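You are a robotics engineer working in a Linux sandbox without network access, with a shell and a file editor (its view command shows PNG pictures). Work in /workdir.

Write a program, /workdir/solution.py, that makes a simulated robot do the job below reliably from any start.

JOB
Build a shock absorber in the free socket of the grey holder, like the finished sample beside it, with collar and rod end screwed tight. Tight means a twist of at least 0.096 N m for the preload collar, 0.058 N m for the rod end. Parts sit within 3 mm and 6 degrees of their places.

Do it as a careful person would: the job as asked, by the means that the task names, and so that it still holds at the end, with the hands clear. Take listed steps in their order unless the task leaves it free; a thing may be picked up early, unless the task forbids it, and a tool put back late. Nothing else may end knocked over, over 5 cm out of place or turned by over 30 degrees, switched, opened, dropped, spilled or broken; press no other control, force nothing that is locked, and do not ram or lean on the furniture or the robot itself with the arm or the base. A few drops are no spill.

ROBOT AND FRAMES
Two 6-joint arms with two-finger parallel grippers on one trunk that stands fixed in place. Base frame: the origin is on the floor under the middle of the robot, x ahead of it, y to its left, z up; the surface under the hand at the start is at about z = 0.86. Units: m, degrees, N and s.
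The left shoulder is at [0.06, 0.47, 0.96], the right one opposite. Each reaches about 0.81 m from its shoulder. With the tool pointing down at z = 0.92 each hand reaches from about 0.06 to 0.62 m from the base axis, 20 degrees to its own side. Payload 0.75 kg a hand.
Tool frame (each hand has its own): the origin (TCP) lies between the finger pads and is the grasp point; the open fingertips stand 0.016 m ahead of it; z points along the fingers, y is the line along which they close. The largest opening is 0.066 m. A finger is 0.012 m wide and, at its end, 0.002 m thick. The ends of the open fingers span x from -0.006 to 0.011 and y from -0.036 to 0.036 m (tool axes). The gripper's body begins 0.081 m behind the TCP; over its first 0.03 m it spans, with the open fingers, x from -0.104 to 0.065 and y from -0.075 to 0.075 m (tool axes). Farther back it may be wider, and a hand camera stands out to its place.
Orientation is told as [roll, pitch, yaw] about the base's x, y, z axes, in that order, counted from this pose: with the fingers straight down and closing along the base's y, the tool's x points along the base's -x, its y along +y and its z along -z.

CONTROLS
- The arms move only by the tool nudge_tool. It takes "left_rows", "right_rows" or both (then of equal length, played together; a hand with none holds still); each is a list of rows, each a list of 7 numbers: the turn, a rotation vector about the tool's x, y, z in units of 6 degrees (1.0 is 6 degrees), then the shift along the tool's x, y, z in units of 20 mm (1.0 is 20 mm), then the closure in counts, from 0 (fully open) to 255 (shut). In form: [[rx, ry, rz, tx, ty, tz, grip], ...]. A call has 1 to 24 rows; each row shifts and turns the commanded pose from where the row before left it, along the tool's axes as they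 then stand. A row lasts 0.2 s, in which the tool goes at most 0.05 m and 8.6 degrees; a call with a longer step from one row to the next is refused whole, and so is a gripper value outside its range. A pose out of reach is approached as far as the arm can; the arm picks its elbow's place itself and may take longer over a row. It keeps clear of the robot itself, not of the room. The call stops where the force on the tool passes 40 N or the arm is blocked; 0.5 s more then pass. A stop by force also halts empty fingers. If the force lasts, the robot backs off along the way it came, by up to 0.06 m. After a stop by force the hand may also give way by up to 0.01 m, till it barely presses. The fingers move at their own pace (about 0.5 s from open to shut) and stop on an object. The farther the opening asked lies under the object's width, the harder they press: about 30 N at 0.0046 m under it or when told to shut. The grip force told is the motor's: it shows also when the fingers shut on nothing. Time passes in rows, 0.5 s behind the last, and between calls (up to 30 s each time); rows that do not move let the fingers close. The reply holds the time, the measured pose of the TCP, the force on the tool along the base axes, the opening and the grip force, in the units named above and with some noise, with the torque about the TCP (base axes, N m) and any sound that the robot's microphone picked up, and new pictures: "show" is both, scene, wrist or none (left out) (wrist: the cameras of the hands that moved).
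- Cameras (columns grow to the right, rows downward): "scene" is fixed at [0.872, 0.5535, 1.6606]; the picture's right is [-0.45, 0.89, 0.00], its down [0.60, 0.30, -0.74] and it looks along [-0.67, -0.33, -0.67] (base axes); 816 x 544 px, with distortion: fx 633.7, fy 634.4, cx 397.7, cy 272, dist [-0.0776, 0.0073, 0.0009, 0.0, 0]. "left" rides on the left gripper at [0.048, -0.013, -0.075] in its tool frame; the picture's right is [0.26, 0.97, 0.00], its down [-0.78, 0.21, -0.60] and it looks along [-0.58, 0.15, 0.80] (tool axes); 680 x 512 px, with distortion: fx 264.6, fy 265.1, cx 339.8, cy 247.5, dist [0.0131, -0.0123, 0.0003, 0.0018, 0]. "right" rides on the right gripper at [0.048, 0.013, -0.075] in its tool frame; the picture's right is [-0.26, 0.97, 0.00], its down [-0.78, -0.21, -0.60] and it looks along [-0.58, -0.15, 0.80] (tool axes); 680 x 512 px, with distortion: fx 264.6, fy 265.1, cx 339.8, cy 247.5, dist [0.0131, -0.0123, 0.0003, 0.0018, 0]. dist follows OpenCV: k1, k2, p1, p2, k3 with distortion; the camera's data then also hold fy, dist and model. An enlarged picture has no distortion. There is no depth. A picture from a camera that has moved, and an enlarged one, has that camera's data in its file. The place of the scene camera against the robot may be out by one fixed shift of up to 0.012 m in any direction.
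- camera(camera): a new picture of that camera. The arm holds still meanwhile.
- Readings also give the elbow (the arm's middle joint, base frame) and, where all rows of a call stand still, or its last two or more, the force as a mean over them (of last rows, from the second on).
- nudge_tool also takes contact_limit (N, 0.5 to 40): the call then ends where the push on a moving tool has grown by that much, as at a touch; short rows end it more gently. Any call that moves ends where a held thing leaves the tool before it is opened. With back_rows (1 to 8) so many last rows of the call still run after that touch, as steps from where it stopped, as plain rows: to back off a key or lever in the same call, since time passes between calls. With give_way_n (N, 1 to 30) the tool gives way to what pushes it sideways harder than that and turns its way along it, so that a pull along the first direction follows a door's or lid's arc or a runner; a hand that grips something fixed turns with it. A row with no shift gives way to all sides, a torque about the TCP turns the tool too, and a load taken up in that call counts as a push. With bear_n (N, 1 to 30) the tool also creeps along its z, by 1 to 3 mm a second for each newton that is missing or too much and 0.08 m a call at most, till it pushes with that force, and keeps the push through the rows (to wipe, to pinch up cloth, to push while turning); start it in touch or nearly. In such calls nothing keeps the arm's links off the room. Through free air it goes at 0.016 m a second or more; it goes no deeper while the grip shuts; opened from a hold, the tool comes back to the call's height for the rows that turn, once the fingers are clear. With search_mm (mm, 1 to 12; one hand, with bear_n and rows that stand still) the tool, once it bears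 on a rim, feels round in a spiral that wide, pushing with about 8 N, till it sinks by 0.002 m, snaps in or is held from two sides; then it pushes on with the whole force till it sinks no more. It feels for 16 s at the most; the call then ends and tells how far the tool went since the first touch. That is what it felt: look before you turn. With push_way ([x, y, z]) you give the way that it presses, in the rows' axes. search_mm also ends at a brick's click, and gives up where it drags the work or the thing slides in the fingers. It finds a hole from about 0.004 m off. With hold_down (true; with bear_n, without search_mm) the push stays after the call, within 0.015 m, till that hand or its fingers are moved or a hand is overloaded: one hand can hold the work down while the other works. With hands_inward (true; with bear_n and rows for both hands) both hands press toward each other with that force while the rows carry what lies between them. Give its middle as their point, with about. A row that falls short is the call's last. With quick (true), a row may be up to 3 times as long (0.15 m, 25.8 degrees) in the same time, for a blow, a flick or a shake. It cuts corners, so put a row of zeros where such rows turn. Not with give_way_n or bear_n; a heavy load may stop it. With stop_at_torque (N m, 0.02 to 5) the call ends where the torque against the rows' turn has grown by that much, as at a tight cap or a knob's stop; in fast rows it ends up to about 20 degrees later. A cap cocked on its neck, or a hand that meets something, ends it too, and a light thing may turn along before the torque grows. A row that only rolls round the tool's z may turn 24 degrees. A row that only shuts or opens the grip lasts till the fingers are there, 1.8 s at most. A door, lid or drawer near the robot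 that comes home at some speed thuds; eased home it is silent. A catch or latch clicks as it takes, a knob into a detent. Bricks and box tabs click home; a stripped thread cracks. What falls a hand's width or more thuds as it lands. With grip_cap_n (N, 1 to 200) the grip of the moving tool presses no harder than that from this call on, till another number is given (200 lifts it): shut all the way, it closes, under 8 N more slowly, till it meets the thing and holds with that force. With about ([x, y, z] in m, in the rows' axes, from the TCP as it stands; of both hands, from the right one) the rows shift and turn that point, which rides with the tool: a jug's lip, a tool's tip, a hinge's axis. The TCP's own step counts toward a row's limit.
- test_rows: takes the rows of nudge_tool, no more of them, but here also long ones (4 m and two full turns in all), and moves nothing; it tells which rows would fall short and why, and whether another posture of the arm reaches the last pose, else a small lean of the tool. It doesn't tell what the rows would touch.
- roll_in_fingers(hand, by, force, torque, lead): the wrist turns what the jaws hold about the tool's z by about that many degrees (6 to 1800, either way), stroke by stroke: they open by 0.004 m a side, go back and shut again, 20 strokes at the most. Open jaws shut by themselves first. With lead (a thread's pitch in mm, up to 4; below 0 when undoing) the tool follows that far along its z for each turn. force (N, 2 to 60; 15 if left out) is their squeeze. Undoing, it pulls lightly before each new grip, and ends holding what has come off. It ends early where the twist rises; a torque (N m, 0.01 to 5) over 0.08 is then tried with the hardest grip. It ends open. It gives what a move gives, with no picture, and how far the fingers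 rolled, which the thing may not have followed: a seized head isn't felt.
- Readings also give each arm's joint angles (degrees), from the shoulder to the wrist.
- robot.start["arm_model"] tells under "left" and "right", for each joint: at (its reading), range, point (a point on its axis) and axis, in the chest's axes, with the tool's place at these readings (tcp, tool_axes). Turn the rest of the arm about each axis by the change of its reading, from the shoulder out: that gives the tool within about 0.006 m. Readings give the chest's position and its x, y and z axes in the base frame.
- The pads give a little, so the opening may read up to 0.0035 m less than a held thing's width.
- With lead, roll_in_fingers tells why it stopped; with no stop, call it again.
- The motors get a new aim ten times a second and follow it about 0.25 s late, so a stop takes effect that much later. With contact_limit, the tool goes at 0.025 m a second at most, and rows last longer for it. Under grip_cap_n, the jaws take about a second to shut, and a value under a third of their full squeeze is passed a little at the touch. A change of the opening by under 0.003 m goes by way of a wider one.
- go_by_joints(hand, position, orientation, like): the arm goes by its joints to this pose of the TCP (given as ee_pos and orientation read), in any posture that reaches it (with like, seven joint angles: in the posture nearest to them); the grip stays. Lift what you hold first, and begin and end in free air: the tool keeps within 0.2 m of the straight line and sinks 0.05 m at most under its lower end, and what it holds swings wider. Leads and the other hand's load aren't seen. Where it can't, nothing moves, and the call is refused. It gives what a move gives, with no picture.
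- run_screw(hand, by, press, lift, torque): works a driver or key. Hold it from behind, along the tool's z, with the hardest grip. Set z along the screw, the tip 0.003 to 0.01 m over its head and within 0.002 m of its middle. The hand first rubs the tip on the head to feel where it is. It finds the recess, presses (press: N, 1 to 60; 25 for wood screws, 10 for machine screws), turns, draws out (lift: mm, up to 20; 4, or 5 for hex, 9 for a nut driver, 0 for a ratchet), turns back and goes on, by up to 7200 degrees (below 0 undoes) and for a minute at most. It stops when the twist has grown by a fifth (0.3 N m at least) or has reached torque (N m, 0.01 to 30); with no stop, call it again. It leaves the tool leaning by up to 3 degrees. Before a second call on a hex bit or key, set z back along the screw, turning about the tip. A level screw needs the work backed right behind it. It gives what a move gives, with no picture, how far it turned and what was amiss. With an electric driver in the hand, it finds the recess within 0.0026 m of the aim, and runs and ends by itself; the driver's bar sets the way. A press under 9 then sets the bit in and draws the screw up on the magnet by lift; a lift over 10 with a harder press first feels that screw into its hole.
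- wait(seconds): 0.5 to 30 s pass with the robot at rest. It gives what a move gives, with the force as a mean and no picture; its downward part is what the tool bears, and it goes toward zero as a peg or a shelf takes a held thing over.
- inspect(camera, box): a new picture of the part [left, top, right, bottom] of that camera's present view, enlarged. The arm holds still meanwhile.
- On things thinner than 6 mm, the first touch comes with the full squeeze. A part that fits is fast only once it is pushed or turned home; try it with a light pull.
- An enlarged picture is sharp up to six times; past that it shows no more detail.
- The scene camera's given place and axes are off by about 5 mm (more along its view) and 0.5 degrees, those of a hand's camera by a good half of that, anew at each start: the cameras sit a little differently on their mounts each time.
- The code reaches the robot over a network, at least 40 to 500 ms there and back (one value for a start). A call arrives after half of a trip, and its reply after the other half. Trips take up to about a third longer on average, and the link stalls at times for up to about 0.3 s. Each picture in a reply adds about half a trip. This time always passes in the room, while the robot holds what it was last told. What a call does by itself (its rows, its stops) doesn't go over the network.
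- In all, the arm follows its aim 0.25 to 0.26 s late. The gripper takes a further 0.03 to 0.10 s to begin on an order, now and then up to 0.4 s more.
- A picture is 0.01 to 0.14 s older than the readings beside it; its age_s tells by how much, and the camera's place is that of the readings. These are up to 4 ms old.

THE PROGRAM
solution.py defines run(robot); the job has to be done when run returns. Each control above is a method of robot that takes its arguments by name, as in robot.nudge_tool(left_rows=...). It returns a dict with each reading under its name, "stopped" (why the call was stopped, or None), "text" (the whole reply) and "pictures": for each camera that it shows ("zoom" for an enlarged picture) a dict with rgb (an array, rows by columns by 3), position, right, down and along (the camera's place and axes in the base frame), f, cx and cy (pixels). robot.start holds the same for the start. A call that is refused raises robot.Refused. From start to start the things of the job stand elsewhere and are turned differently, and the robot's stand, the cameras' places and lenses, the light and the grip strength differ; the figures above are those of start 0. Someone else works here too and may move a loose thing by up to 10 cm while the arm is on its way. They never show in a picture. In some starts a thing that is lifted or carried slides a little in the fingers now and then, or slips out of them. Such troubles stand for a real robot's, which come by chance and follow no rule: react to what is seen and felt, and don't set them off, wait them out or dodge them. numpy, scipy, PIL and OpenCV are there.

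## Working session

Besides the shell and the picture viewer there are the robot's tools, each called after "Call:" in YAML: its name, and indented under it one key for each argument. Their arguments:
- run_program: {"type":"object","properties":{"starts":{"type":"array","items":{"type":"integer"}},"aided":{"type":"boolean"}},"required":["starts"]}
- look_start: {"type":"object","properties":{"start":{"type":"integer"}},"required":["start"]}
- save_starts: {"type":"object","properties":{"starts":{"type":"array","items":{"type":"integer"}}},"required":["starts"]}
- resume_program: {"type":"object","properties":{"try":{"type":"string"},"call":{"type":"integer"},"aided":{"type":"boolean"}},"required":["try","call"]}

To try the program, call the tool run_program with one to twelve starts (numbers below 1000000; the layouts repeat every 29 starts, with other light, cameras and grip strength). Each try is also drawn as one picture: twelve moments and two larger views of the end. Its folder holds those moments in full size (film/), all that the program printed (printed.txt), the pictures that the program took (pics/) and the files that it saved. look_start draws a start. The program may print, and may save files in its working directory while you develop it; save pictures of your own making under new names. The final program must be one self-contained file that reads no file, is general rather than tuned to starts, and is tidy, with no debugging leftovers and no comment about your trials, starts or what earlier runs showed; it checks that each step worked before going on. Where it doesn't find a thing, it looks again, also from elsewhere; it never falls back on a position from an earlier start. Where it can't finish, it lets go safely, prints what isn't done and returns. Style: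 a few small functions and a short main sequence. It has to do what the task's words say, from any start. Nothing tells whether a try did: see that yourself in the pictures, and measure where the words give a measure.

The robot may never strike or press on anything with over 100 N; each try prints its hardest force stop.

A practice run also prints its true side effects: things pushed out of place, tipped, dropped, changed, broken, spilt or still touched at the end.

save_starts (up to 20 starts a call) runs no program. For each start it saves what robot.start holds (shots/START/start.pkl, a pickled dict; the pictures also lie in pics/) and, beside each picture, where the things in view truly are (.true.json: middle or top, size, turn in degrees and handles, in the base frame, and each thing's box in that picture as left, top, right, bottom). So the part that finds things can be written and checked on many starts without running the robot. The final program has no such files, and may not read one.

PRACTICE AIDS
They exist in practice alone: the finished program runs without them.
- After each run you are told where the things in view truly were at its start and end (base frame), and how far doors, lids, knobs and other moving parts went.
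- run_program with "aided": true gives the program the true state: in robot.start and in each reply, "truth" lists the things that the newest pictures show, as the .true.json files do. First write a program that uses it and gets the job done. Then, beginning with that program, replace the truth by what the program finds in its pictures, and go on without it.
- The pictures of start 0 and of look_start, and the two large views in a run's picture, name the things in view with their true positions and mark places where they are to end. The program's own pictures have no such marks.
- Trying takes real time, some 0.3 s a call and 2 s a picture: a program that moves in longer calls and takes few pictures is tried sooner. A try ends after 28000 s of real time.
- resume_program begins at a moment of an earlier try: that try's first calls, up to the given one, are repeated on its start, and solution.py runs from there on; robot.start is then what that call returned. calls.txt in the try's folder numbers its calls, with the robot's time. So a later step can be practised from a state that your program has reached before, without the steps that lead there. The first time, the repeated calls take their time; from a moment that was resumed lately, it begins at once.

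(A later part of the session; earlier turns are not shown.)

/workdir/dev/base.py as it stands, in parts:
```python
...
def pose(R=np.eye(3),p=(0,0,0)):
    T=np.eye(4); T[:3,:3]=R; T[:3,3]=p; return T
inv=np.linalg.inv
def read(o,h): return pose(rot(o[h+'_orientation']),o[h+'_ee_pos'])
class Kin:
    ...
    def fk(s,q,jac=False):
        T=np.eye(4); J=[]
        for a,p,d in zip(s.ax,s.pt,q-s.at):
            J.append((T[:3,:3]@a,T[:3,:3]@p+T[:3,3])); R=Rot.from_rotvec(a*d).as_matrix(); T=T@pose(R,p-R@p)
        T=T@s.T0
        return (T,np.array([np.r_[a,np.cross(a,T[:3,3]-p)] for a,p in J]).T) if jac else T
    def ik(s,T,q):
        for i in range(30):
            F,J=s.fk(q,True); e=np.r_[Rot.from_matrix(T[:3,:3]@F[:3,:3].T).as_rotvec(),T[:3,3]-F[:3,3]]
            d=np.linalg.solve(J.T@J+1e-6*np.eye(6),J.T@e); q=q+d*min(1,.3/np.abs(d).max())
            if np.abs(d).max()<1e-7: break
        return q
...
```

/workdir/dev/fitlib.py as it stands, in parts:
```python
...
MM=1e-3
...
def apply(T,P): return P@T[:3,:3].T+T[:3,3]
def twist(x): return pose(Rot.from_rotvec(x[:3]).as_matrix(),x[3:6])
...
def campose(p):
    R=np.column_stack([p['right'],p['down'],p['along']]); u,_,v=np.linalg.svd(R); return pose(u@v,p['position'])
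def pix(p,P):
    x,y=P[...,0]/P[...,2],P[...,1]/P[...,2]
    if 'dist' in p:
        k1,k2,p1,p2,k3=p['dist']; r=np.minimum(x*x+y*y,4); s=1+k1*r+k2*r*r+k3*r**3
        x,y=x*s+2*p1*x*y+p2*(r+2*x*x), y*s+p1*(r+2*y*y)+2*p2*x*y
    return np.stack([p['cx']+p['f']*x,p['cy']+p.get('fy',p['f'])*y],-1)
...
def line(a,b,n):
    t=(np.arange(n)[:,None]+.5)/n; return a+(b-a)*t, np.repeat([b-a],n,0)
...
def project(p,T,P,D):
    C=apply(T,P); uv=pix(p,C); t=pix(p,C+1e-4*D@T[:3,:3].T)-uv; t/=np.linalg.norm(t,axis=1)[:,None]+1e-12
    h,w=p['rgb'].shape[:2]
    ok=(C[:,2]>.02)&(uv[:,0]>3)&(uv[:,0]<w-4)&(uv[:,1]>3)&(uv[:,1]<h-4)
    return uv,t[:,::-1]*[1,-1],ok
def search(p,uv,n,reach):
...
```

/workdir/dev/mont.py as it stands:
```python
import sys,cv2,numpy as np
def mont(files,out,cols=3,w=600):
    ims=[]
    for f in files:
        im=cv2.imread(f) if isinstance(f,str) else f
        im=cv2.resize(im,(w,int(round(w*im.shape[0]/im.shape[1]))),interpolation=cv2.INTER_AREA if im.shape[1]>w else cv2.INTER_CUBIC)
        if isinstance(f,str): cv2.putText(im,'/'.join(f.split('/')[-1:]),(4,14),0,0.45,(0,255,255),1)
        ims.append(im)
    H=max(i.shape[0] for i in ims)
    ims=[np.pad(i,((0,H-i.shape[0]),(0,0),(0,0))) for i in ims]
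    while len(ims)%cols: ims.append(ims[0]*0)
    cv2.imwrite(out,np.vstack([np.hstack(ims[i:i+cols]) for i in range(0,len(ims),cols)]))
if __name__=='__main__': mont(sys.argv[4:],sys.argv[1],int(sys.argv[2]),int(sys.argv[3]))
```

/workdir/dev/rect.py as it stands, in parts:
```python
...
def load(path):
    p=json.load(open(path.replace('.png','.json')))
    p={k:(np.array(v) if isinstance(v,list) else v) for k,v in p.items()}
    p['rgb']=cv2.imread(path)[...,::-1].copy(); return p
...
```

View /workdir/view/m9.png

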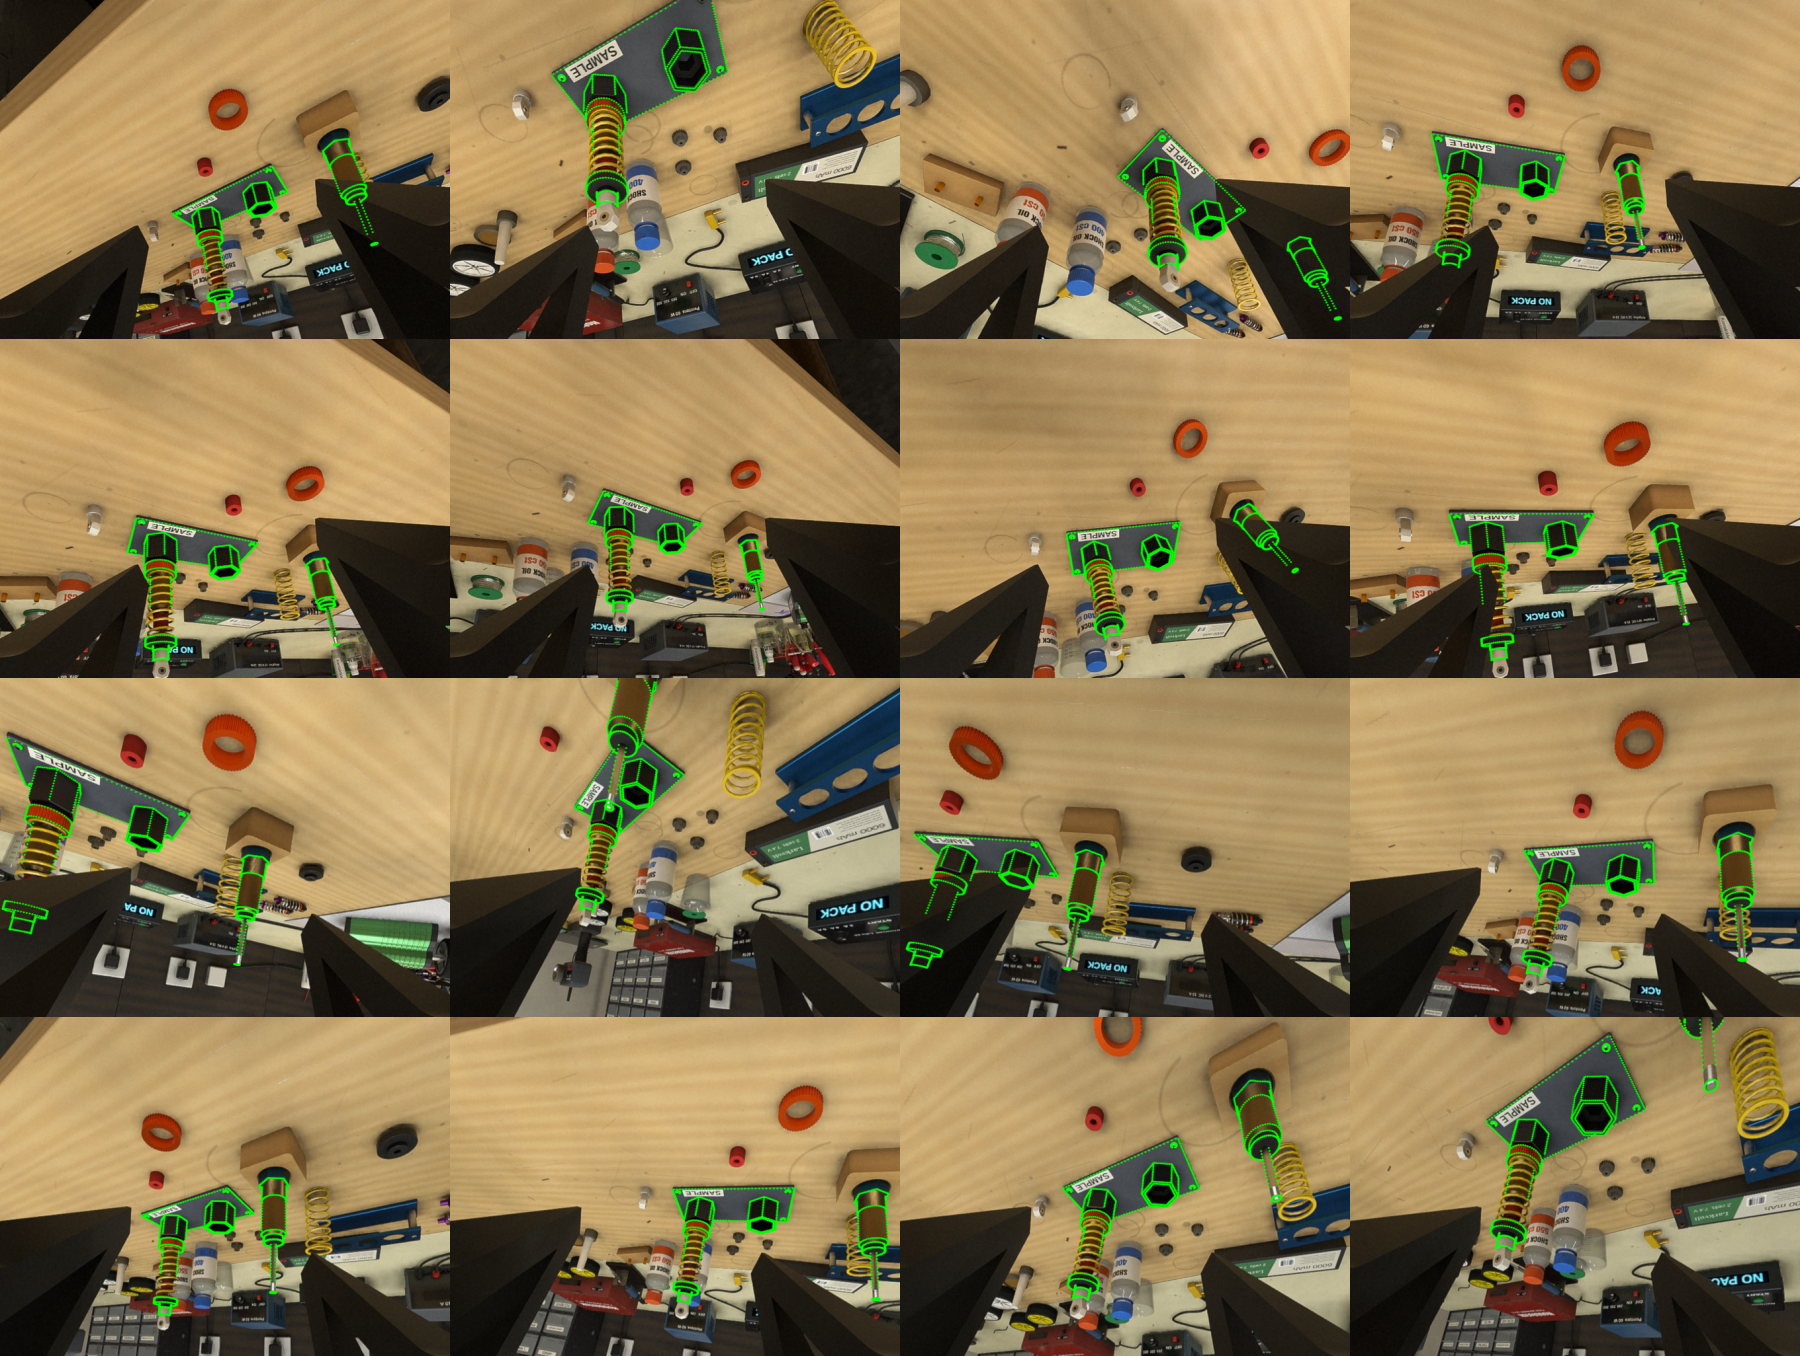

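```bash
cd /workdir; cat > dev/t8.py <<'E'
from base import *
import fitlib as F
from scipy.optimize import least_squares
np.set_printoptions(suppress=True,linewidth=220,precision=2)
res=pickle.load(open('dev/cal.pkl','rb'))
def grav(K,q):
    T,J=K.fk(q,True); 
    # torque of unit weights at the hand's middle and the wrist
    c=T[:3,:3]@[-.01,0,-.12]; g1=np.array([(J[3:,i]+np.cross(J[:3,i],c))[2] for i in range(6)])
    return g1
for st,(s,out) in res.items():
  for h in ('right','left'):
    K=Kin(s,h); D=[d for d in out if d[0]==h and d[5]>.4]
    M=np.mean([inv(read(d[2],h))@d[3] for d in D],0); u,_,v=np.linalg.svd(M[:3,:3]); M[:3,:3]=u@v
    Q=[K.ik(d[3]@inv(M),np.radians(d[2][h+'_joint angles'])[K.k]) for d in D]; Gv=[grav(K,q) for q in Q]; qm=np.mean(Q,0)
    for mode in ('off','off+flex','off+gain','off+base','off+flex+gain+base'):
        def f(x):
            r=[]
            for q,g,d in zip(Q,Gv,D):
                qq=q+x[:6]+('flex' in mode)*x[12:18]*(g-np.mean(Gv,0))+('gain' in mode)*x[18:24]*(q-qm)
                B=pose(p=[.4,0,.9]); B=B@F.twist(x[24:30]*('base' in mode))@inv(B)
                T=B@K.fk(qq)@F.twist(x[6:12])@M; E=d[4]@inv(T); P=np.array([.425,-.05,.92])
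                r+=[*(Rot.from_matrix(E[:3,:3]).as_rotvec()*.1*1e3),*((F.apply(E,P)-P)*1e3)]
            return np.r_[r,.3*x/np.r_[[.04]*6,[.01]*3,[.004]*3,[.2]*6,[.03]*6,[.02]*3,[.01]*3]]
        r=least_squares(f,np.zeros(30),loss='soft_l1',f_scale=.5); e=r.fun[:-30].reshape(-1,6)
        print(st,h[0],f'{mode:19}','rms',np.sqrt((e**2).mean(0)),'off',np.degrees(r.x[:6]),'mount',np.degrees(r.x[6:9]),r.x[9:12]*1e3, *(('flex',np.degrees(r.x[12:18])) if mode=='off+flex' else ()))
E
python3 dev/t8.py
```

```text
3 r off                 rms [0.28 0.35 0.43 0.48 0.34 0.64] off [ 0.9   0.06 -0.24 -2.07 -0.25  0.07] mount [-0.26 -0.09  0.  ] [-1.53  1.04  1.87]
3 r off+flex            rms [0.3  0.3  0.43 0.47 0.36 0.6 ] off [ 0.84  0.26 -0.43 -2.07 -0.17  0.05] mount [-0.34 -0.14  0.  ] [-1.08  0.98  1.2 ] flex [-0.    0.72  2.16  1.45 -0.47 -2.99]
3 r off+gain            rms [0.31 0.3  0.42 0.48 0.36 0.56] off [ 0.86  0.17 -0.46 -2.01 -0.06  0.01] mount [-0.32 -0.19  0.  ] [-1.26  1.04  1.91]
3 r off+base            rms [0.2  0.34 0.4  0.45 0.33 0.49] off [ 0.73 -0.35  0.01 -2.07 -0.34  0.05] mount [-0.44 -0.32  0.  ] [-0.6   0.05  2.3 ]
3 r off+flex+gain+base  rms [0.22 0.33 0.38 0.44 0.28 0.47] off [ 0.76 -0.08 -0.27 -2.   -0.15  0.01] mount [-0.43 -0.28  0.  ] [-0.89  0.07  3.4 ]
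3 l off                 rms [0.43 0.53 0.6  0.74 0.42 0.5 ] off [-1.24 -0.36 -0.23  2.65  1.28 -1.72] mount [0.12 0.26 0.1 ] [-0.08 -0.09 -0.09]
3 l off+flex            rms [0.43 0.53 0.61 0.73 0.41 0.48] off [-1.25 -0.34 -0.24  2.66  1.3  -1.71] mount [0.14 0.22 0.1 ] [-0.17 -0.2  -0.19] flex [ 0.    0.05  0.26 -1.19  0.13 -1.57]
3 l off+gain            rms [0.43 0.52 0.6  0.76 0.33 0.48] off [-1.29 -0.22 -0.39  2.65  1.34 -1.74] mount [0.2  0.24 0.1 ] [ 0.34 -0.13 -0.67]
3 l off+base            rms [0.34 0.45 0.58 0.78 0.26 0.36] off [-0.97 -0.38 -0.27  2.59  1.29 -1.57] mount [-0.23  0.04  0.09] [-0.73 -1.47 -1.11]
3 l off+flex+gain+base  rms [0.34 0.45 0.59 0.72 0.22 0.32] off [-1.01  0.06 -0.4   2.71  1.41 -1.65] mount [-0.17  0.04  0.1 ] [-0.22 -1.35 -0.71]
9 r off                 rms [0.2  0.23 0.38 0.52 0.75 0.53] off [-0.27 -0.34 -0.24  1.89 -0.77 -1.1 ] mount [-0.13 -0.3  -0.07] [ 2.01 -1.01 -5.42]
9 r off+flex            rms [0.2  0.24 0.38 0.5  0.63 0.33] off [-0.19 -0.43 -0.12  1.69 -0.84 -0.95] mount [-0.19 -0.08 -0.06] [ 2.06 -0.85 -5.19] flex [-0.   -0.79  1.34  1.44  5.15 -0.66]
9 r off+gain            rms [0.21 0.27 0.38 0.42 0.42 0.4 ] off [-0.24 -0.56 -0.07  1.85 -0.65 -1.05] mount [-0.22 -0.3  -0.06] [ 1.26 -0.23 -4.46]
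9 r off+base            rms [0.14 0.24 0.33 0.36 0.29 0.31] off [-0.34 -0.27 -0.4   1.72 -0.9  -1.3 ] mount [-0.17 -0.32 -0.08] [ 1.61 -1.32 -3.48]
9 r off+flex+gain+base  rms [0.13 0.24 0.31 0.33 0.23 0.33] off [-0.33  0.12 -0.48  1.77 -0.85 -1.28] mount [-0.19 -0.27 -0.08] [ 1.42 -1.34 -2.77]
9 l off                 rms [0.3  0.35 0.8  0.66 0.54 0.45] off [ 0.16  0.06 -0.06 -0.72  0.08  0.24] mount [-0.1  -0.25 -0.02] [ 3.71 -0.08 -0.89]
9 l off+flex            rms [0.31 0.33 0.8  0.69 0.51 0.43] off [ 0.17  0.09 -0.08 -0.8   0.1   0.3 ] mount [-0.06 -0.2  -0.02] [ 3.86 -0.12 -0.95] flex [-0.   -0.03  1.61  0.46  0.58 -0.23]
9 l off+gain            rms [0.3  0.34 0.85 0.62 0.51 0.44] off [ 0.21  0.05 -0.1  -0.79  0.17  0.3 ] mount [-0.08 -0.21 -0.02] [ 3.66 -0.07 -0.47]
9 l off+base            rms [0.26 0.32 0.79 0.67 0.49 0.51] off [ 0.13  0.2  -0.14 -0.73  0.04  0.28] mount [-0.04 -0.16 -0.02] [ 3.41 -0.13 -0.38]
9 l off+flex+gain+base  rms [0.25 0.31 0.76 0.62 0.47 0.53] off [ 0.16  0.77 -0.5  -0.64  0.18  0.26] mount [-0.03 -0.23 -0.02] [ 3.48 -0.06  1.92]
23 r off                 rms [0.38 1.04 1.62 1.36 0.41 0.27] off [-1.17 -0.17 -0.04  3.14  0.55  4.94] mount [ 0.02 -0.28  0.19] [-0.54 -3.58 -1.31]
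23 r off+flex            rms [0.39 1.01 1.62 1.34 0.37 0.32] off [-1.16 -0.15 -0.    3.05  0.49  4.99] mount [-0.   -0.17  0.19] [-0.34 -3.62 -1.54] flex [ 0.   -0.03  1.75  3.05  1.17  1.96]
23 r off+gain            rms [0.39 1.04 1.62 1.3  0.41 0.26] off [-1.2  -0.26  0.08  3.15  0.53  4.93] mount [ 0.01 -0.29  0.19] [-0.64 -3.12 -1.23]
23 r off+base            rms [0.39 1.03 1.62 1.28 0.39 0.28] off [-0.96  0.01 -0.02  3.13  0.42  5.14] mount [ 0.06 -0.26  0.2 ] [-0.67 -2.94 -0.06]
23 r off+flex+gain+base  rms [0.41 0.97 1.61 1.2  0.41 0.24] off [-1.01 -0.18  0.03  3.07  0.35  5.21] mount [ 0.   -0.38  0.2 ] [-0.1  -2.2  -1.84]
23 l off                 rms [0.6  0.55 0.84 1.01 1.   0.67] off [ 0.92 -0.24  0.11 -1.34 -2.25 -0.82] mount [ 0.   -0.23  0.05] [-1.53 -0.36 -4.98]
23 l off+flex            rms [0.61 0.51 0.85 0.95 0.72 0.38] off [ 0.96 -0.36  0.28 -1.48 -2.32 -0.73] mount [ 0.03 -0.09  0.04] [-1.59 -0.83 -4.76] flex [-0.   -1.01  0.04 -0.87  5.27 -0.13]
23 l off+gain            rms [0.65 0.54 0.87 0.91 0.45 0.38] off [ 1.   -0.39  0.36 -1.44 -2.22 -0.68] mount [ 0.07 -0.22  0.04] [-2.54 -1.11 -4.59]
23 l off+base            rms [0.59 0.48 0.74 0.3  0.43 0.17] off [ 0.48 -0.14 -0.21 -1.51 -2.4  -1.43] mount [ 0.28 -0.26  0.08] [-2.48  0.28 -1.3 ]
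23 l off+flex+gain+base  rms [0.59 0.5  0.73 0.25 0.22 0.22] off [ 0.47  0.46 -0.65 -1.5  -2.36 -1.48] mount [ 0.21 -0.15  0.09] [-2.04  0.53 -1.09]
```

```bash
cd /workdir; cat > dev/t9.py <<'E'
from base import *
import fitlib as F
from scipy.optimize import least_squares
np.set_printoptions(suppress=True,linewidth=220,precision=2)
res=pickle.load(open('dev/cal.pkl','rb'))
def grav(K,q):
    T,J=K.fk(q,True); c=T[:3,:3]@[-.01,0,-.12]; return np.array([(J[3:,i]+np.cross(J[:3,i],c))[2] for i in range(6)])
SAG=[]
for st,(s,out) in res.items():
  for h in ('right','left'):
    K=Kin(s,h); D=[d for d in out if d[0]==h]
    M=np.mean([inv(read(d[2],h))@d[3] for d in D],0); u,_,v=np.linalg.svd(M[:3,:3]); M[:3,:3]=u@v
    Q=[K.ik(d[3]@inv(M),np.radians(d[2][h+'_joint angles'])[K.k]) for d in D]
    def f(x):
        r=[]
        for q,d in zip(Q,D):
            T=K.fk(q+x[:6])@F.twist(x[6:12])@M; E=d[4]@inv(T); P=np.array([.425,-.05,.92])
            r+=[*(Rot.from_matrix(E[:3,:3]).as_rotvec()*.1*1e3),*((F.apply(E,P)-P)*1e3)]
        return np.r_[r,.3*x/np.r_[[.04]*6,[.01]*3,[.004]*3]]
    r=least_squares(f,np.zeros(12),loss='cauchy',f_scale=.5); x=r.x
    for q,d in zip(Q,D):
        qt=K.ik(d[4]@inv(F.twist(x[6:12])@M),q); qc=K.ik(d[1],q); g=grav(K,q); SAG.append((h,q,qc-q,g))
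        if (st,h) in((23,'right'),(23,'left'),(9,'right')): print(st,h[0],f'{d[5]:.2f}',np.degrees(qt-q-x[:6]),'g',g*10,'lag',np.degrees(qc-q))
for j in range(6):
    A=np.array([[g[j],1] for h,q,l,g in SAG]); b=np.degrees([l[j] for h,q,l,g in SAG]); c=np.linalg.lstsq(A[:,:1],b,rcond=None)[0]; print(j,c,(b-A[:,:1]@c).std(),np.linalg.lstsq(A,b,rcond=None)[0])
E
python3 dev/t9.py
```

```text
9 r 0.59 [ 0.02  0.07  0.08 -0.06  0.07  0.04] g [ 0.   -4.95 -2.92 -0.55  0.08 -0.  ] lag [-0.01 -1.37  0.02  0.01 -0.26  0.23]
9 r 0.68 [ 0.4   0.   -0.14 -0.31  0.27  0.76] g [ 0.   -3.28 -3.35 -0.14 -0.35  0.01] lag [-0.14 -1.24  0.07  0.12 -0.3  -0.28]
9 r 0.83 [-0.11 -0.15  0.39  0.01 -0.1   0.09] g [ 0.   -5.11 -3.09 -0.44 -0.15  0.  ] lag [ 0.29 -0.35 -0.78 -0.42  0.04  0.34]
9 r 0.75 [-0.27 -0.05  0.19  0.27 -0.19 -0.28] g [ 0.   -4.54 -3.22 -0.26 -0.21 -0.  ] lag [-0.15 -1.79  0.13  0.01 -0.65  0.03]
9 r 0.53 [-0.01 -0.27  0.58  0.01 -0.34  0.09] g [ 0.   -4.23 -3.24 -0.04 -0.24  0.01] lag [-0.12 -1.65  0.25  0.14 -0.51 -0.  ]
9 r 0.75 [ 0.26  0.16 -0.27 -0.29  0.04  0.39] g [ 0.   -2.62 -3.33  0.39 -0.29 -0.01] lag [-0.23  0.09 -0.02  0.57 -0.25 -0.55]
9 r 0.70 [ 0.02 -0.11  0.16 -0.01 -0.14  0.11] g [ 0.   -4.5  -3.27 -0.37 -0.24  0.01] lag [ 0.19 -0.46  0.29 -0.44 -0.64  0.26]
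9 r 0.59 [ 0.09 -0.17  0.35 -0.18 -0.37  0.17] g [ 0.   -4.49 -3.26 -0.26 -0.25 -0.01] lag [ 0.04 -0.92 -0.17  0.08 -0.1   0.1 ]
9 r 0.67 [-0.32 -0.01 -0.08  0.57 -0.2  -0.9 ] g [ 0.   -3.54 -3.23 -0.3  -0.3   0.01] lag [-0.02 -0.13  0.08 -0.27 -0.41  0.27]
9 r 0.48 [ 0.17  0.08 -0.09  0.03  0.04  0.3 ] g [ 0.   -3.17 -3.07 -0.45 -0.1  -0.  ] lag [ 0.18  0.01  0.04 -0.47 -0.35  0.44]
9 r 0.71 [ 0.37  0.09 -0.11 -0.34  0.11  0.6 ] g [ 0.   -3.1  -3.39 -0.28 -0.38  0.01] lag [-0.13 -0.58  0.3  -0.44 -0.75  0.3 ]
9 r 0.80 [ 0.27  0.03  0.06 -0.24  0.17  0.5 ] g [ 0.   -4.13 -3.02 -0.52 -0.01  0.01] lag [ 0.19 -0.21  0.01 -0.32 -0.26  0.25]
9 r 0.56 [ 0.05  0.11 -0.18 -0.02  0.14  0.4 ] g [ 0.   -4.01 -3.27 -0.16 -0.26 -0.01] lag [-0.16 -1.64  0.21  0.2  -0.45 -0.13]
9 r 0.72 [-0.15 -0.26  0.17  0.27 -0.17 -0.31] g [ 0.   -4.63 -2.95 -0.64  0.1   0.  ] lag [ 0.08 -0.03 -0.26 -0.37 -0.03  0.39]
9 r 0.61 [ 0.38  0.46 -0.64  0.    0.67  0.48] g [ 0.   -3.81 -3.03 -0.45 -0.05  0.  ] lag [-0.02 -0.07 -0.06 -0.36 -0.05  0.25]
9 r 0.73 [ 0.22  0.15 -0.52 -0.93  0.31  1.08] g [ 0.   -2.61 -3.52  0.25 -0.49 -0.  ] lag [-0.07  0.08 -0.07 -0.03 -0.39  0.11]
23 r 0.65 [-0.1  -0.61  0.91  0.06 -0.48 -0.14] g [ 0.   -4.96 -2.91 -0.55  0.08 -0.  ] lag [-0.02 -1.56 -0.04 -0.16 -0.12  0.28]
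23 r 0.52 [ 0.48  0.53 -0.72 -0.26  0.62  1.3 ] g [ 0.   -3.28 -3.35 -0.14 -0.35  0.01] lag [ 0.04 -1.3   0.27 -0.11 -0.64 -0.  ]
23 r 0.84 [-0.02  0.3  -0.46 -0.1   0.25 -0.12] g [ 0.   -5.12 -3.09 -0.44 -0.15  0.  ] lag [ 0.07 -0.65 -0.16 -0.45 -0.31  0.26]
23 r 0.79 [-0.13  0.03 -0.02  0.14 -0.04 -0.24] g [ 0.   -4.54 -3.22 -0.26 -0.22 -0.  ] lag [-0.22 -1.93  0.16 -0.02 -0.46  0.16]
23 r 0.59 [ 0.03 -0.36  0.53 -0.02 -0.29  0.07] g [ 0.   -4.24 -3.24 -0.04 -0.24  0.01] lag [ 0.03 -1.76  0.32 -0.06 -0.49  0.34]
23 r 0.78 [-0.18  0.37 -0.57 -0.07  0.58  0.08] g [ 0.   -2.64 -3.32  0.39 -0.28 -0.01] lag [-0.08 -0.22  0.05  0.28 -0.3  -0.06]
23 r 0.70 [ 0.16 -0.26  0.52 -0.16 -0.35  0.24] g [ 0.   -4.49 -3.27 -0.37 -0.24  0.01] lag [ 0.13 -0.25 -0.09 -0.49 -0.28  0.3 ]
23 r 0.65 [-0.05 -0.1   0.08  0.13  0.07 -0.35] g [ 0.   -4.49 -3.26 -0.26 -0.25 -0.01] lag [ 0.14 -0.77 -0.45 -0.2  -0.25  0.58]
23 r 0.49 [-0.52 -1.81  2.88 -0.38 -2.47 -2.3 ] g [ 0.   -3.54 -3.22 -0.3  -0.3   0.01] lag [ 0.05 -0.18  0.09 -0.21 -0.69  0.26]
23 r 0.52 [ 0.68  2.18 -2.33 -0.14  1.56  2.81] g [ 0.   -3.17 -3.07 -0.45 -0.09 -0.  ] lag [ 0.12 -0.07 -0.11 -0.24 -0.09 -0.01]
23 r 0.68 [ 0.48  0.03  0.05 -0.48  0.16  0.78] g [ 0.   -3.09 -3.39 -0.28 -0.38  0.01] lag [-0.12 -0.43  0.04 -0.16 -0.52  0.13]
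23 r 0.81 [ 0.18 -0.05  0.29 -0.36 -0.13  0.47] g [ 0.   -4.13 -3.01 -0.52 -0.01  0.01] lag [ 0.08 -0.2  -0.07 -0.32 -0.24  0.11]
23 r 0.62 [ 0.03  0.11 -0.2   0.02  0.15  0.09] g [ 0.   -4.   -3.27 -0.16 -0.27 -0.01] lag [-0.22 -1.43 -0.07  0.37 -0.31 -0.35]
23 r 0.57 [ 1.21  0.44  1.38 -2.39  0.01  1.96] g [ 0.   -4.64 -2.95 -0.64  0.1   0.  ] lag [-0.06 -0.33  0.06 -0.5  -0.37  0.21]
23 r 0.56 [ 0.49 -0.01  0.33 -0.77  0.14  1.03] g [ 0.   -3.82 -3.03 -0.46 -0.05  0.01] lag [-0.15 -0.28  0.16 -0.5  -0.35  0.32]
23 r 0.73 [-0.25  0.22 -0.46  0.01  0.59  0.03] g [ 0.   -2.62 -3.52  0.25 -0.49 -0.  ] lag [-0.04 -0.23  0.13  0.36 -0.33 -0.27]
23 l 0.48 [-0.1  -1.65  2.87  0.06 -1.57  0.48] g [ 0.   -5.21 -2.84 -0.63  0.15  0.  ] lag [-0.09 -2.16 -0.01 -0.02 -0.22  0.22]
23 l 0.62 [ 0.18  1.04 -2.01  0.7   1.5  -0.22] g [ 0.   -4.65 -2.87 -0.61  0.14  0.  ] lag [ 0.16 -0.21 -0.21 -0.55 -0.08  0.1 ]
23 l 0.63 [-0.01 -0.27  0.25 -0.16 -0.02  0.02] g [ 0.   -4.17 -3.52  0.18 -0.53  0.  ] lag [-0.26 -1.47 -0.09  0.42 -0.33 -0.41]
23 l 0.63 [ 0.27  0.08 -0.02 -0.29  0.04  0.61] g [ 0.   -4.55 -3.28 -0.28 -0.28 -0.  ] lag [ 0.15 -0.45  0.17 -0.33 -0.48 -0.04]
23 l 0.46 [ 0.4  -0.17  0.29 -0.19  0.06  0.63] g [ 0.   -3.71 -3.1  -0.43 -0.13  0.  ] lag [ 0.12 -0.3   0.23 -0.63 -0.49  0.6 ]
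23 l 0.60 [ 0.05  0.23 -0.49  0.21  0.37 -0.02] g [ 0.   -4.54 -3.03 -0.61  0.04  0.  ] lag [ 0.14 -0.28  0.07 -0.65 -0.22  0.27]
23 l 0.65 [ 0.14  0.41 -0.59 -0.22  0.32  0.49] g [ 0.   -4.86 -3.35 -0.32 -0.33 -0.  ] lag [-0.01 -0.44  0.14 -0.23 -0.56  0.17]
23 l 0.57 [-0.05  0.91 -1.9   0.63  1.27 -0.37] g [ 0.   -4.93 -2.96 -0.6   0.07  0.  ] lag [-0.02 -0.39  0.02 -0.34 -0.27  0.31]
23 l 0.70 [ 0.61  0.05 -0.13 -0.51  0.39  1.07] g [ 0.   -3.67 -3.29 -0.31 -0.34  0.01] lag [ 0.05 -0.09 -0.2   0.1  -0.08 -0.47]
23 l 0.54 [ 0.   -0.9   1.77  0.01 -0.87  0.44] g [ 0.   -5.27 -2.86 -0.56  0.1   0.  ] lag [ 0.05 -2.42  0.43  0.03 -0.57  0.28]
23 l 0.67 [-0.37  0.85 -1.85  0.7   0.96 -0.58] g [ 0.   -5.01 -3.33 -0.42 -0.28 -0.  ] lag [-0.17 -2.    0.37 -0.45 -0.62  0.45]
23 l 0.62 [-0.19 -0.42  0.78 -0.02 -0.55  0.08] g [ 0.   -5.54 -3.13 -0.54 -0.16  0.  ] lag [ 0.13 -2.3   0.03 -0.3  -0.29  0.06]
23 l 0.66 [ 0.02  0.27 -0.32 -0.1   0.17  0.33] g [ 0.   -4.92 -3.39 -0.13 -0.39 -0.  ] lag [ 0.01 -1.85 -0.09  0.01 -0.31 -0.28]
23 l 0.70 [ 0.85 -0.34  0.07 -0.86  0.24  1.55] g [ 0.   -3.06 -3.5  -0.05 -0.54  0.01] lag [-0.1  -0.49  0.17  0.07 -0.73  0.  ]
23 l 0.60 [-0.05 -1.92  3.96 -0.5  -3.66  0.55] g [ 0.   -4.95 -3.5  -0.1  -0.5   0.  ] lag [-0.12 -0.41  0.06 -0.29 -0.42  0.39]
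23 l 0.75 [-0.17 -0.38  0.43 -0.04  0.01 -0.26] g [ 0.   -3.96 -3.37  0.47 -0.25 -0.  ] lag [-0.29 -1.4  -0.07  0.61 -0.14 -0.22]
0 [0.] 0.1275956040127144 [ 0.   -0.02]
1 [2.07] 0.6899212389402561 [5.05 1.31]
2 [-0.04] 0.21227055712552162 [-0.22 -0.06]
3 [6.09] 0.22240531642918118 [7.99 0.11]
4 [10.53] 0.22165295253258296 [ 4.11 -0.26]
5 [72.96] 0.26330722802573553 [33.82  0.09]
```

```bash
cd /workdir; cat > dev/t10.py <<'E'
from fitlib import *
import pickle,base,json
np.set_printoptions(suppress=True,linewidth=220,precision=2)
from mont import mont
# finger edges as free 3D segments, mirrored in y
def segs(g,op):
    S=[]
    for s in (1,-1):
        def P(x,y,z): return np.array([x,s*(op/2+y),z])
        A,B=P(g['xa'],g['y0'],g['zt']),P(g['xb'],g['y0'],g['zt']); L=30
        S+=[(A,B),(A,P(g['xa']-g['ka']*L,g['y0']+g['ky']*L,g['zt']-L)),(B,P(g['xb']+g['kb']*L,g['y0']+g['ky']*L,g['zt']-L))]
        S+=[(P(g['xb'],g['y1'],g['zt']),P(g['xb']+g['kb']*L,g['y1']+g['ko']*L,g['zt']-L))]
        C=P(g['xc'],g['y0']+g['ky']*g['zc'],g['zt']-g['zc'])
        S+=[(C,C+[-g['kc']*12,s*g['ky']*12,-12]),(C,C+[g['kd']*12,s*g['ky']*12,-12])]
    E=[line(a,b,16) for a,b in S]; P=np.vstack([e[0] for e in E]); D=np.vstack([e[1] for e in E])
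    return P*MM,D/np.linalg.norm(D,axis=1)[:,None]
g=dict(xa=1.5,xb=11.5,y0=0,zt=16,ka=.22,kb=.27,ky=.02,y1=1.2,ko=.36,xc=6.5,zc=20,kc=.22,kd=.27)
views=[]
for st in range(40):
    s=pickle.load(open(f'shots/{st}/start.pkl','rb'))
    for h in ('left','right'):
        p=s['pictures'][h]; views.append(dict(p=[p],op=[s[h+'_opening']*1e3],T0=inv(campose(p))@base.read(s,h),k=1))
T0={h:np.mean([v['T0'] for v in views[i::2]],0) for i,h in enumerate(('left','right'))}; print(inv(T0['left']),inv(T0['right']),sep='\n')
print('spread of the told mount',np.std([inv(v['T0'])[:3,3] for v in views[::2]],0)*1e3, np.std([inv(v['T0'])[:3,:3] for v in views[::2]],0)*57)
views.append(dict(p=[load(f'runs/007_start1/pics/{n}_zoom.png') for n in('011','013','016')],op=[65.9,40,18.9],T0=views[3]['T0'],k=2.2))
for v in views:
    v['T']=v['T0']; best=-1
    P,D=segs(g,v['op'][0]); p=v['p'][0]; gray=cv2.GaussianBlur(p['rgb'].astype(np.float32).mean(2),(0,0),1.5*v['k']); mag=np.sqrt(np.hypot(cv2.Sobel(gray,-1,1,0),cv2.Sobel(gray,-1,0,1)))
    for d in np.mgrid[-7:8,-7:8,-7:8].reshape(3,-1).T*MM:
        uv=np.clip(pix(p,apply(v['T0'],P+d)),0,500).astype(int); sc=mag[uv[:,1],uv[:,0]].sum()
        if sc>best: best=sc; v['T']=v['T0']@pose(p=d)
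names=list(g)
for reach in (5,4,4,3,3,2,2,1.5,1.5):
    n=len(names); N=n+6*len(views); A=np.zeros((N,N)); b=np.zeros(N); inl=[]
    for k,v in enumerate(views):
        idx=np.r_[:n,n+6*k:n+6*k+6]
        for p,op in zip(v['p'],v['op']):
            P,D=segs(g,op); uv,nn,ok=project(p,v['T'],P,D); off,w=search(p,uv,nn,reach*v['k']); J=[]
            for nm in names:
                g2=dict(g); g2[nm]+=1e-3; J.append(((pix(p,apply(v['T'],segs(g2,op)[0]))-uv)*nn).sum(1)/1e-3)
            for i in range(6): J.append(((pix(p,apply(v['T']@twist(np.eye(6)[i]*1e-6),P))-uv)*nn).sum(1)/1e-6)
            J=np.array(J).T; W=w**2*ok/(1+(off/(reach*v['k']/3))**2)*(5 if v['k']>1 else 1); A[np.ix_(idx,idx)]+=J.T@(J*W[:,None]); b[idx]+=J.T@(W*off); inl+=list(np.abs(off[w>.3])<.7)
        D=inv(v['T0'])@v['T']; x=np.r_[Rot.from_matrix(D[:3,:3]).as_rotvec(),D[:3,3]]; pr=1/np.r_[[.01]*3,[.004]*3]**2; i=idx[n:]; A[i,i]+=pr; b[i]-=pr*x; v['x']=x
    A[:n,:n]+=np.eye(n)*.1; x=np.linalg.solve(A,b)
    for i,nm in enumerate(names): g[nm]+=x[i]
    for k,v in enumerate(views): v['T']=v['T']@twist(x[n+6*k:][:6])
print(np.mean(inl),{k:round(float(v),3) for k,v in g.items()})
X=np.array([v['x'] for v in views])*np.r_[[57.3]*3,[1e3]*3]; print(X.mean(0),X.std(0),np.abs(X).max(0),X[3],X[-1])
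ims=[]
for v in views[-1:]+views[:3]:
    for p,op in zip(v['p'],v['op']):
        im=p['rgb'][...,::-1].copy()
        for u in pix(p,apply(v['T'],segs(g,op)[0])): cv2.circle(im,tuple(np.round(u*16).astype(int)),14,(0,255,0),-1,cv2.LINE_AA,4)
        ims.append(im)
mont(ims,'view/m.png',3,600)
E
time python3 dev/t10.py
```

```text
[[ 0.26 -0.78 -0.58  0.05]
 [ 0.97  0.21  0.15 -0.01]
 [-0.   -0.6   0.8  -0.08]
 [ 0.    0.    0.    1.  ]]
[[-0.26 -0.78 -0.58  0.05]
 [ 0.97 -0.21 -0.15  0.01]
 [-0.   -0.6   0.8  -0.07]
 [ 0.    0.    0.    1.  ]]
spread of the told mount [0.32 0.35 0.18] [[0.05 0.04 0.04]
 [0.01 0.05 0.05]
 [0.05 0.04 0.03]]
0.8497677504976775 {'xa': -1.282, 'xb': 9.504, 'y0': -0.101, 'zt': 15.814, 'ka': 0.326, 'kb': 0.177, 'ky': 0.08, 'y1': -1.747, 'ko': 0.52, 'xc': 2.756, 'zc': 18.092, 'kc': 0.323, 'kd': 0.201}
[ 0.08  0.    0.04 -0.   -0.1  -0.  ] [0.34 0.16 0.29 2.56 1.94 3.39] [1.08 0.64 1.22 6.09 5.45 8.5 ] [ 0.18 -0.2   0.13  5.28  0.24 -2.74] [-0.44 -0.28 -0.41  5.33  0.11 -2.82]
real	0m15.674s
user	0m15.115s
sys	0m0.615s
```

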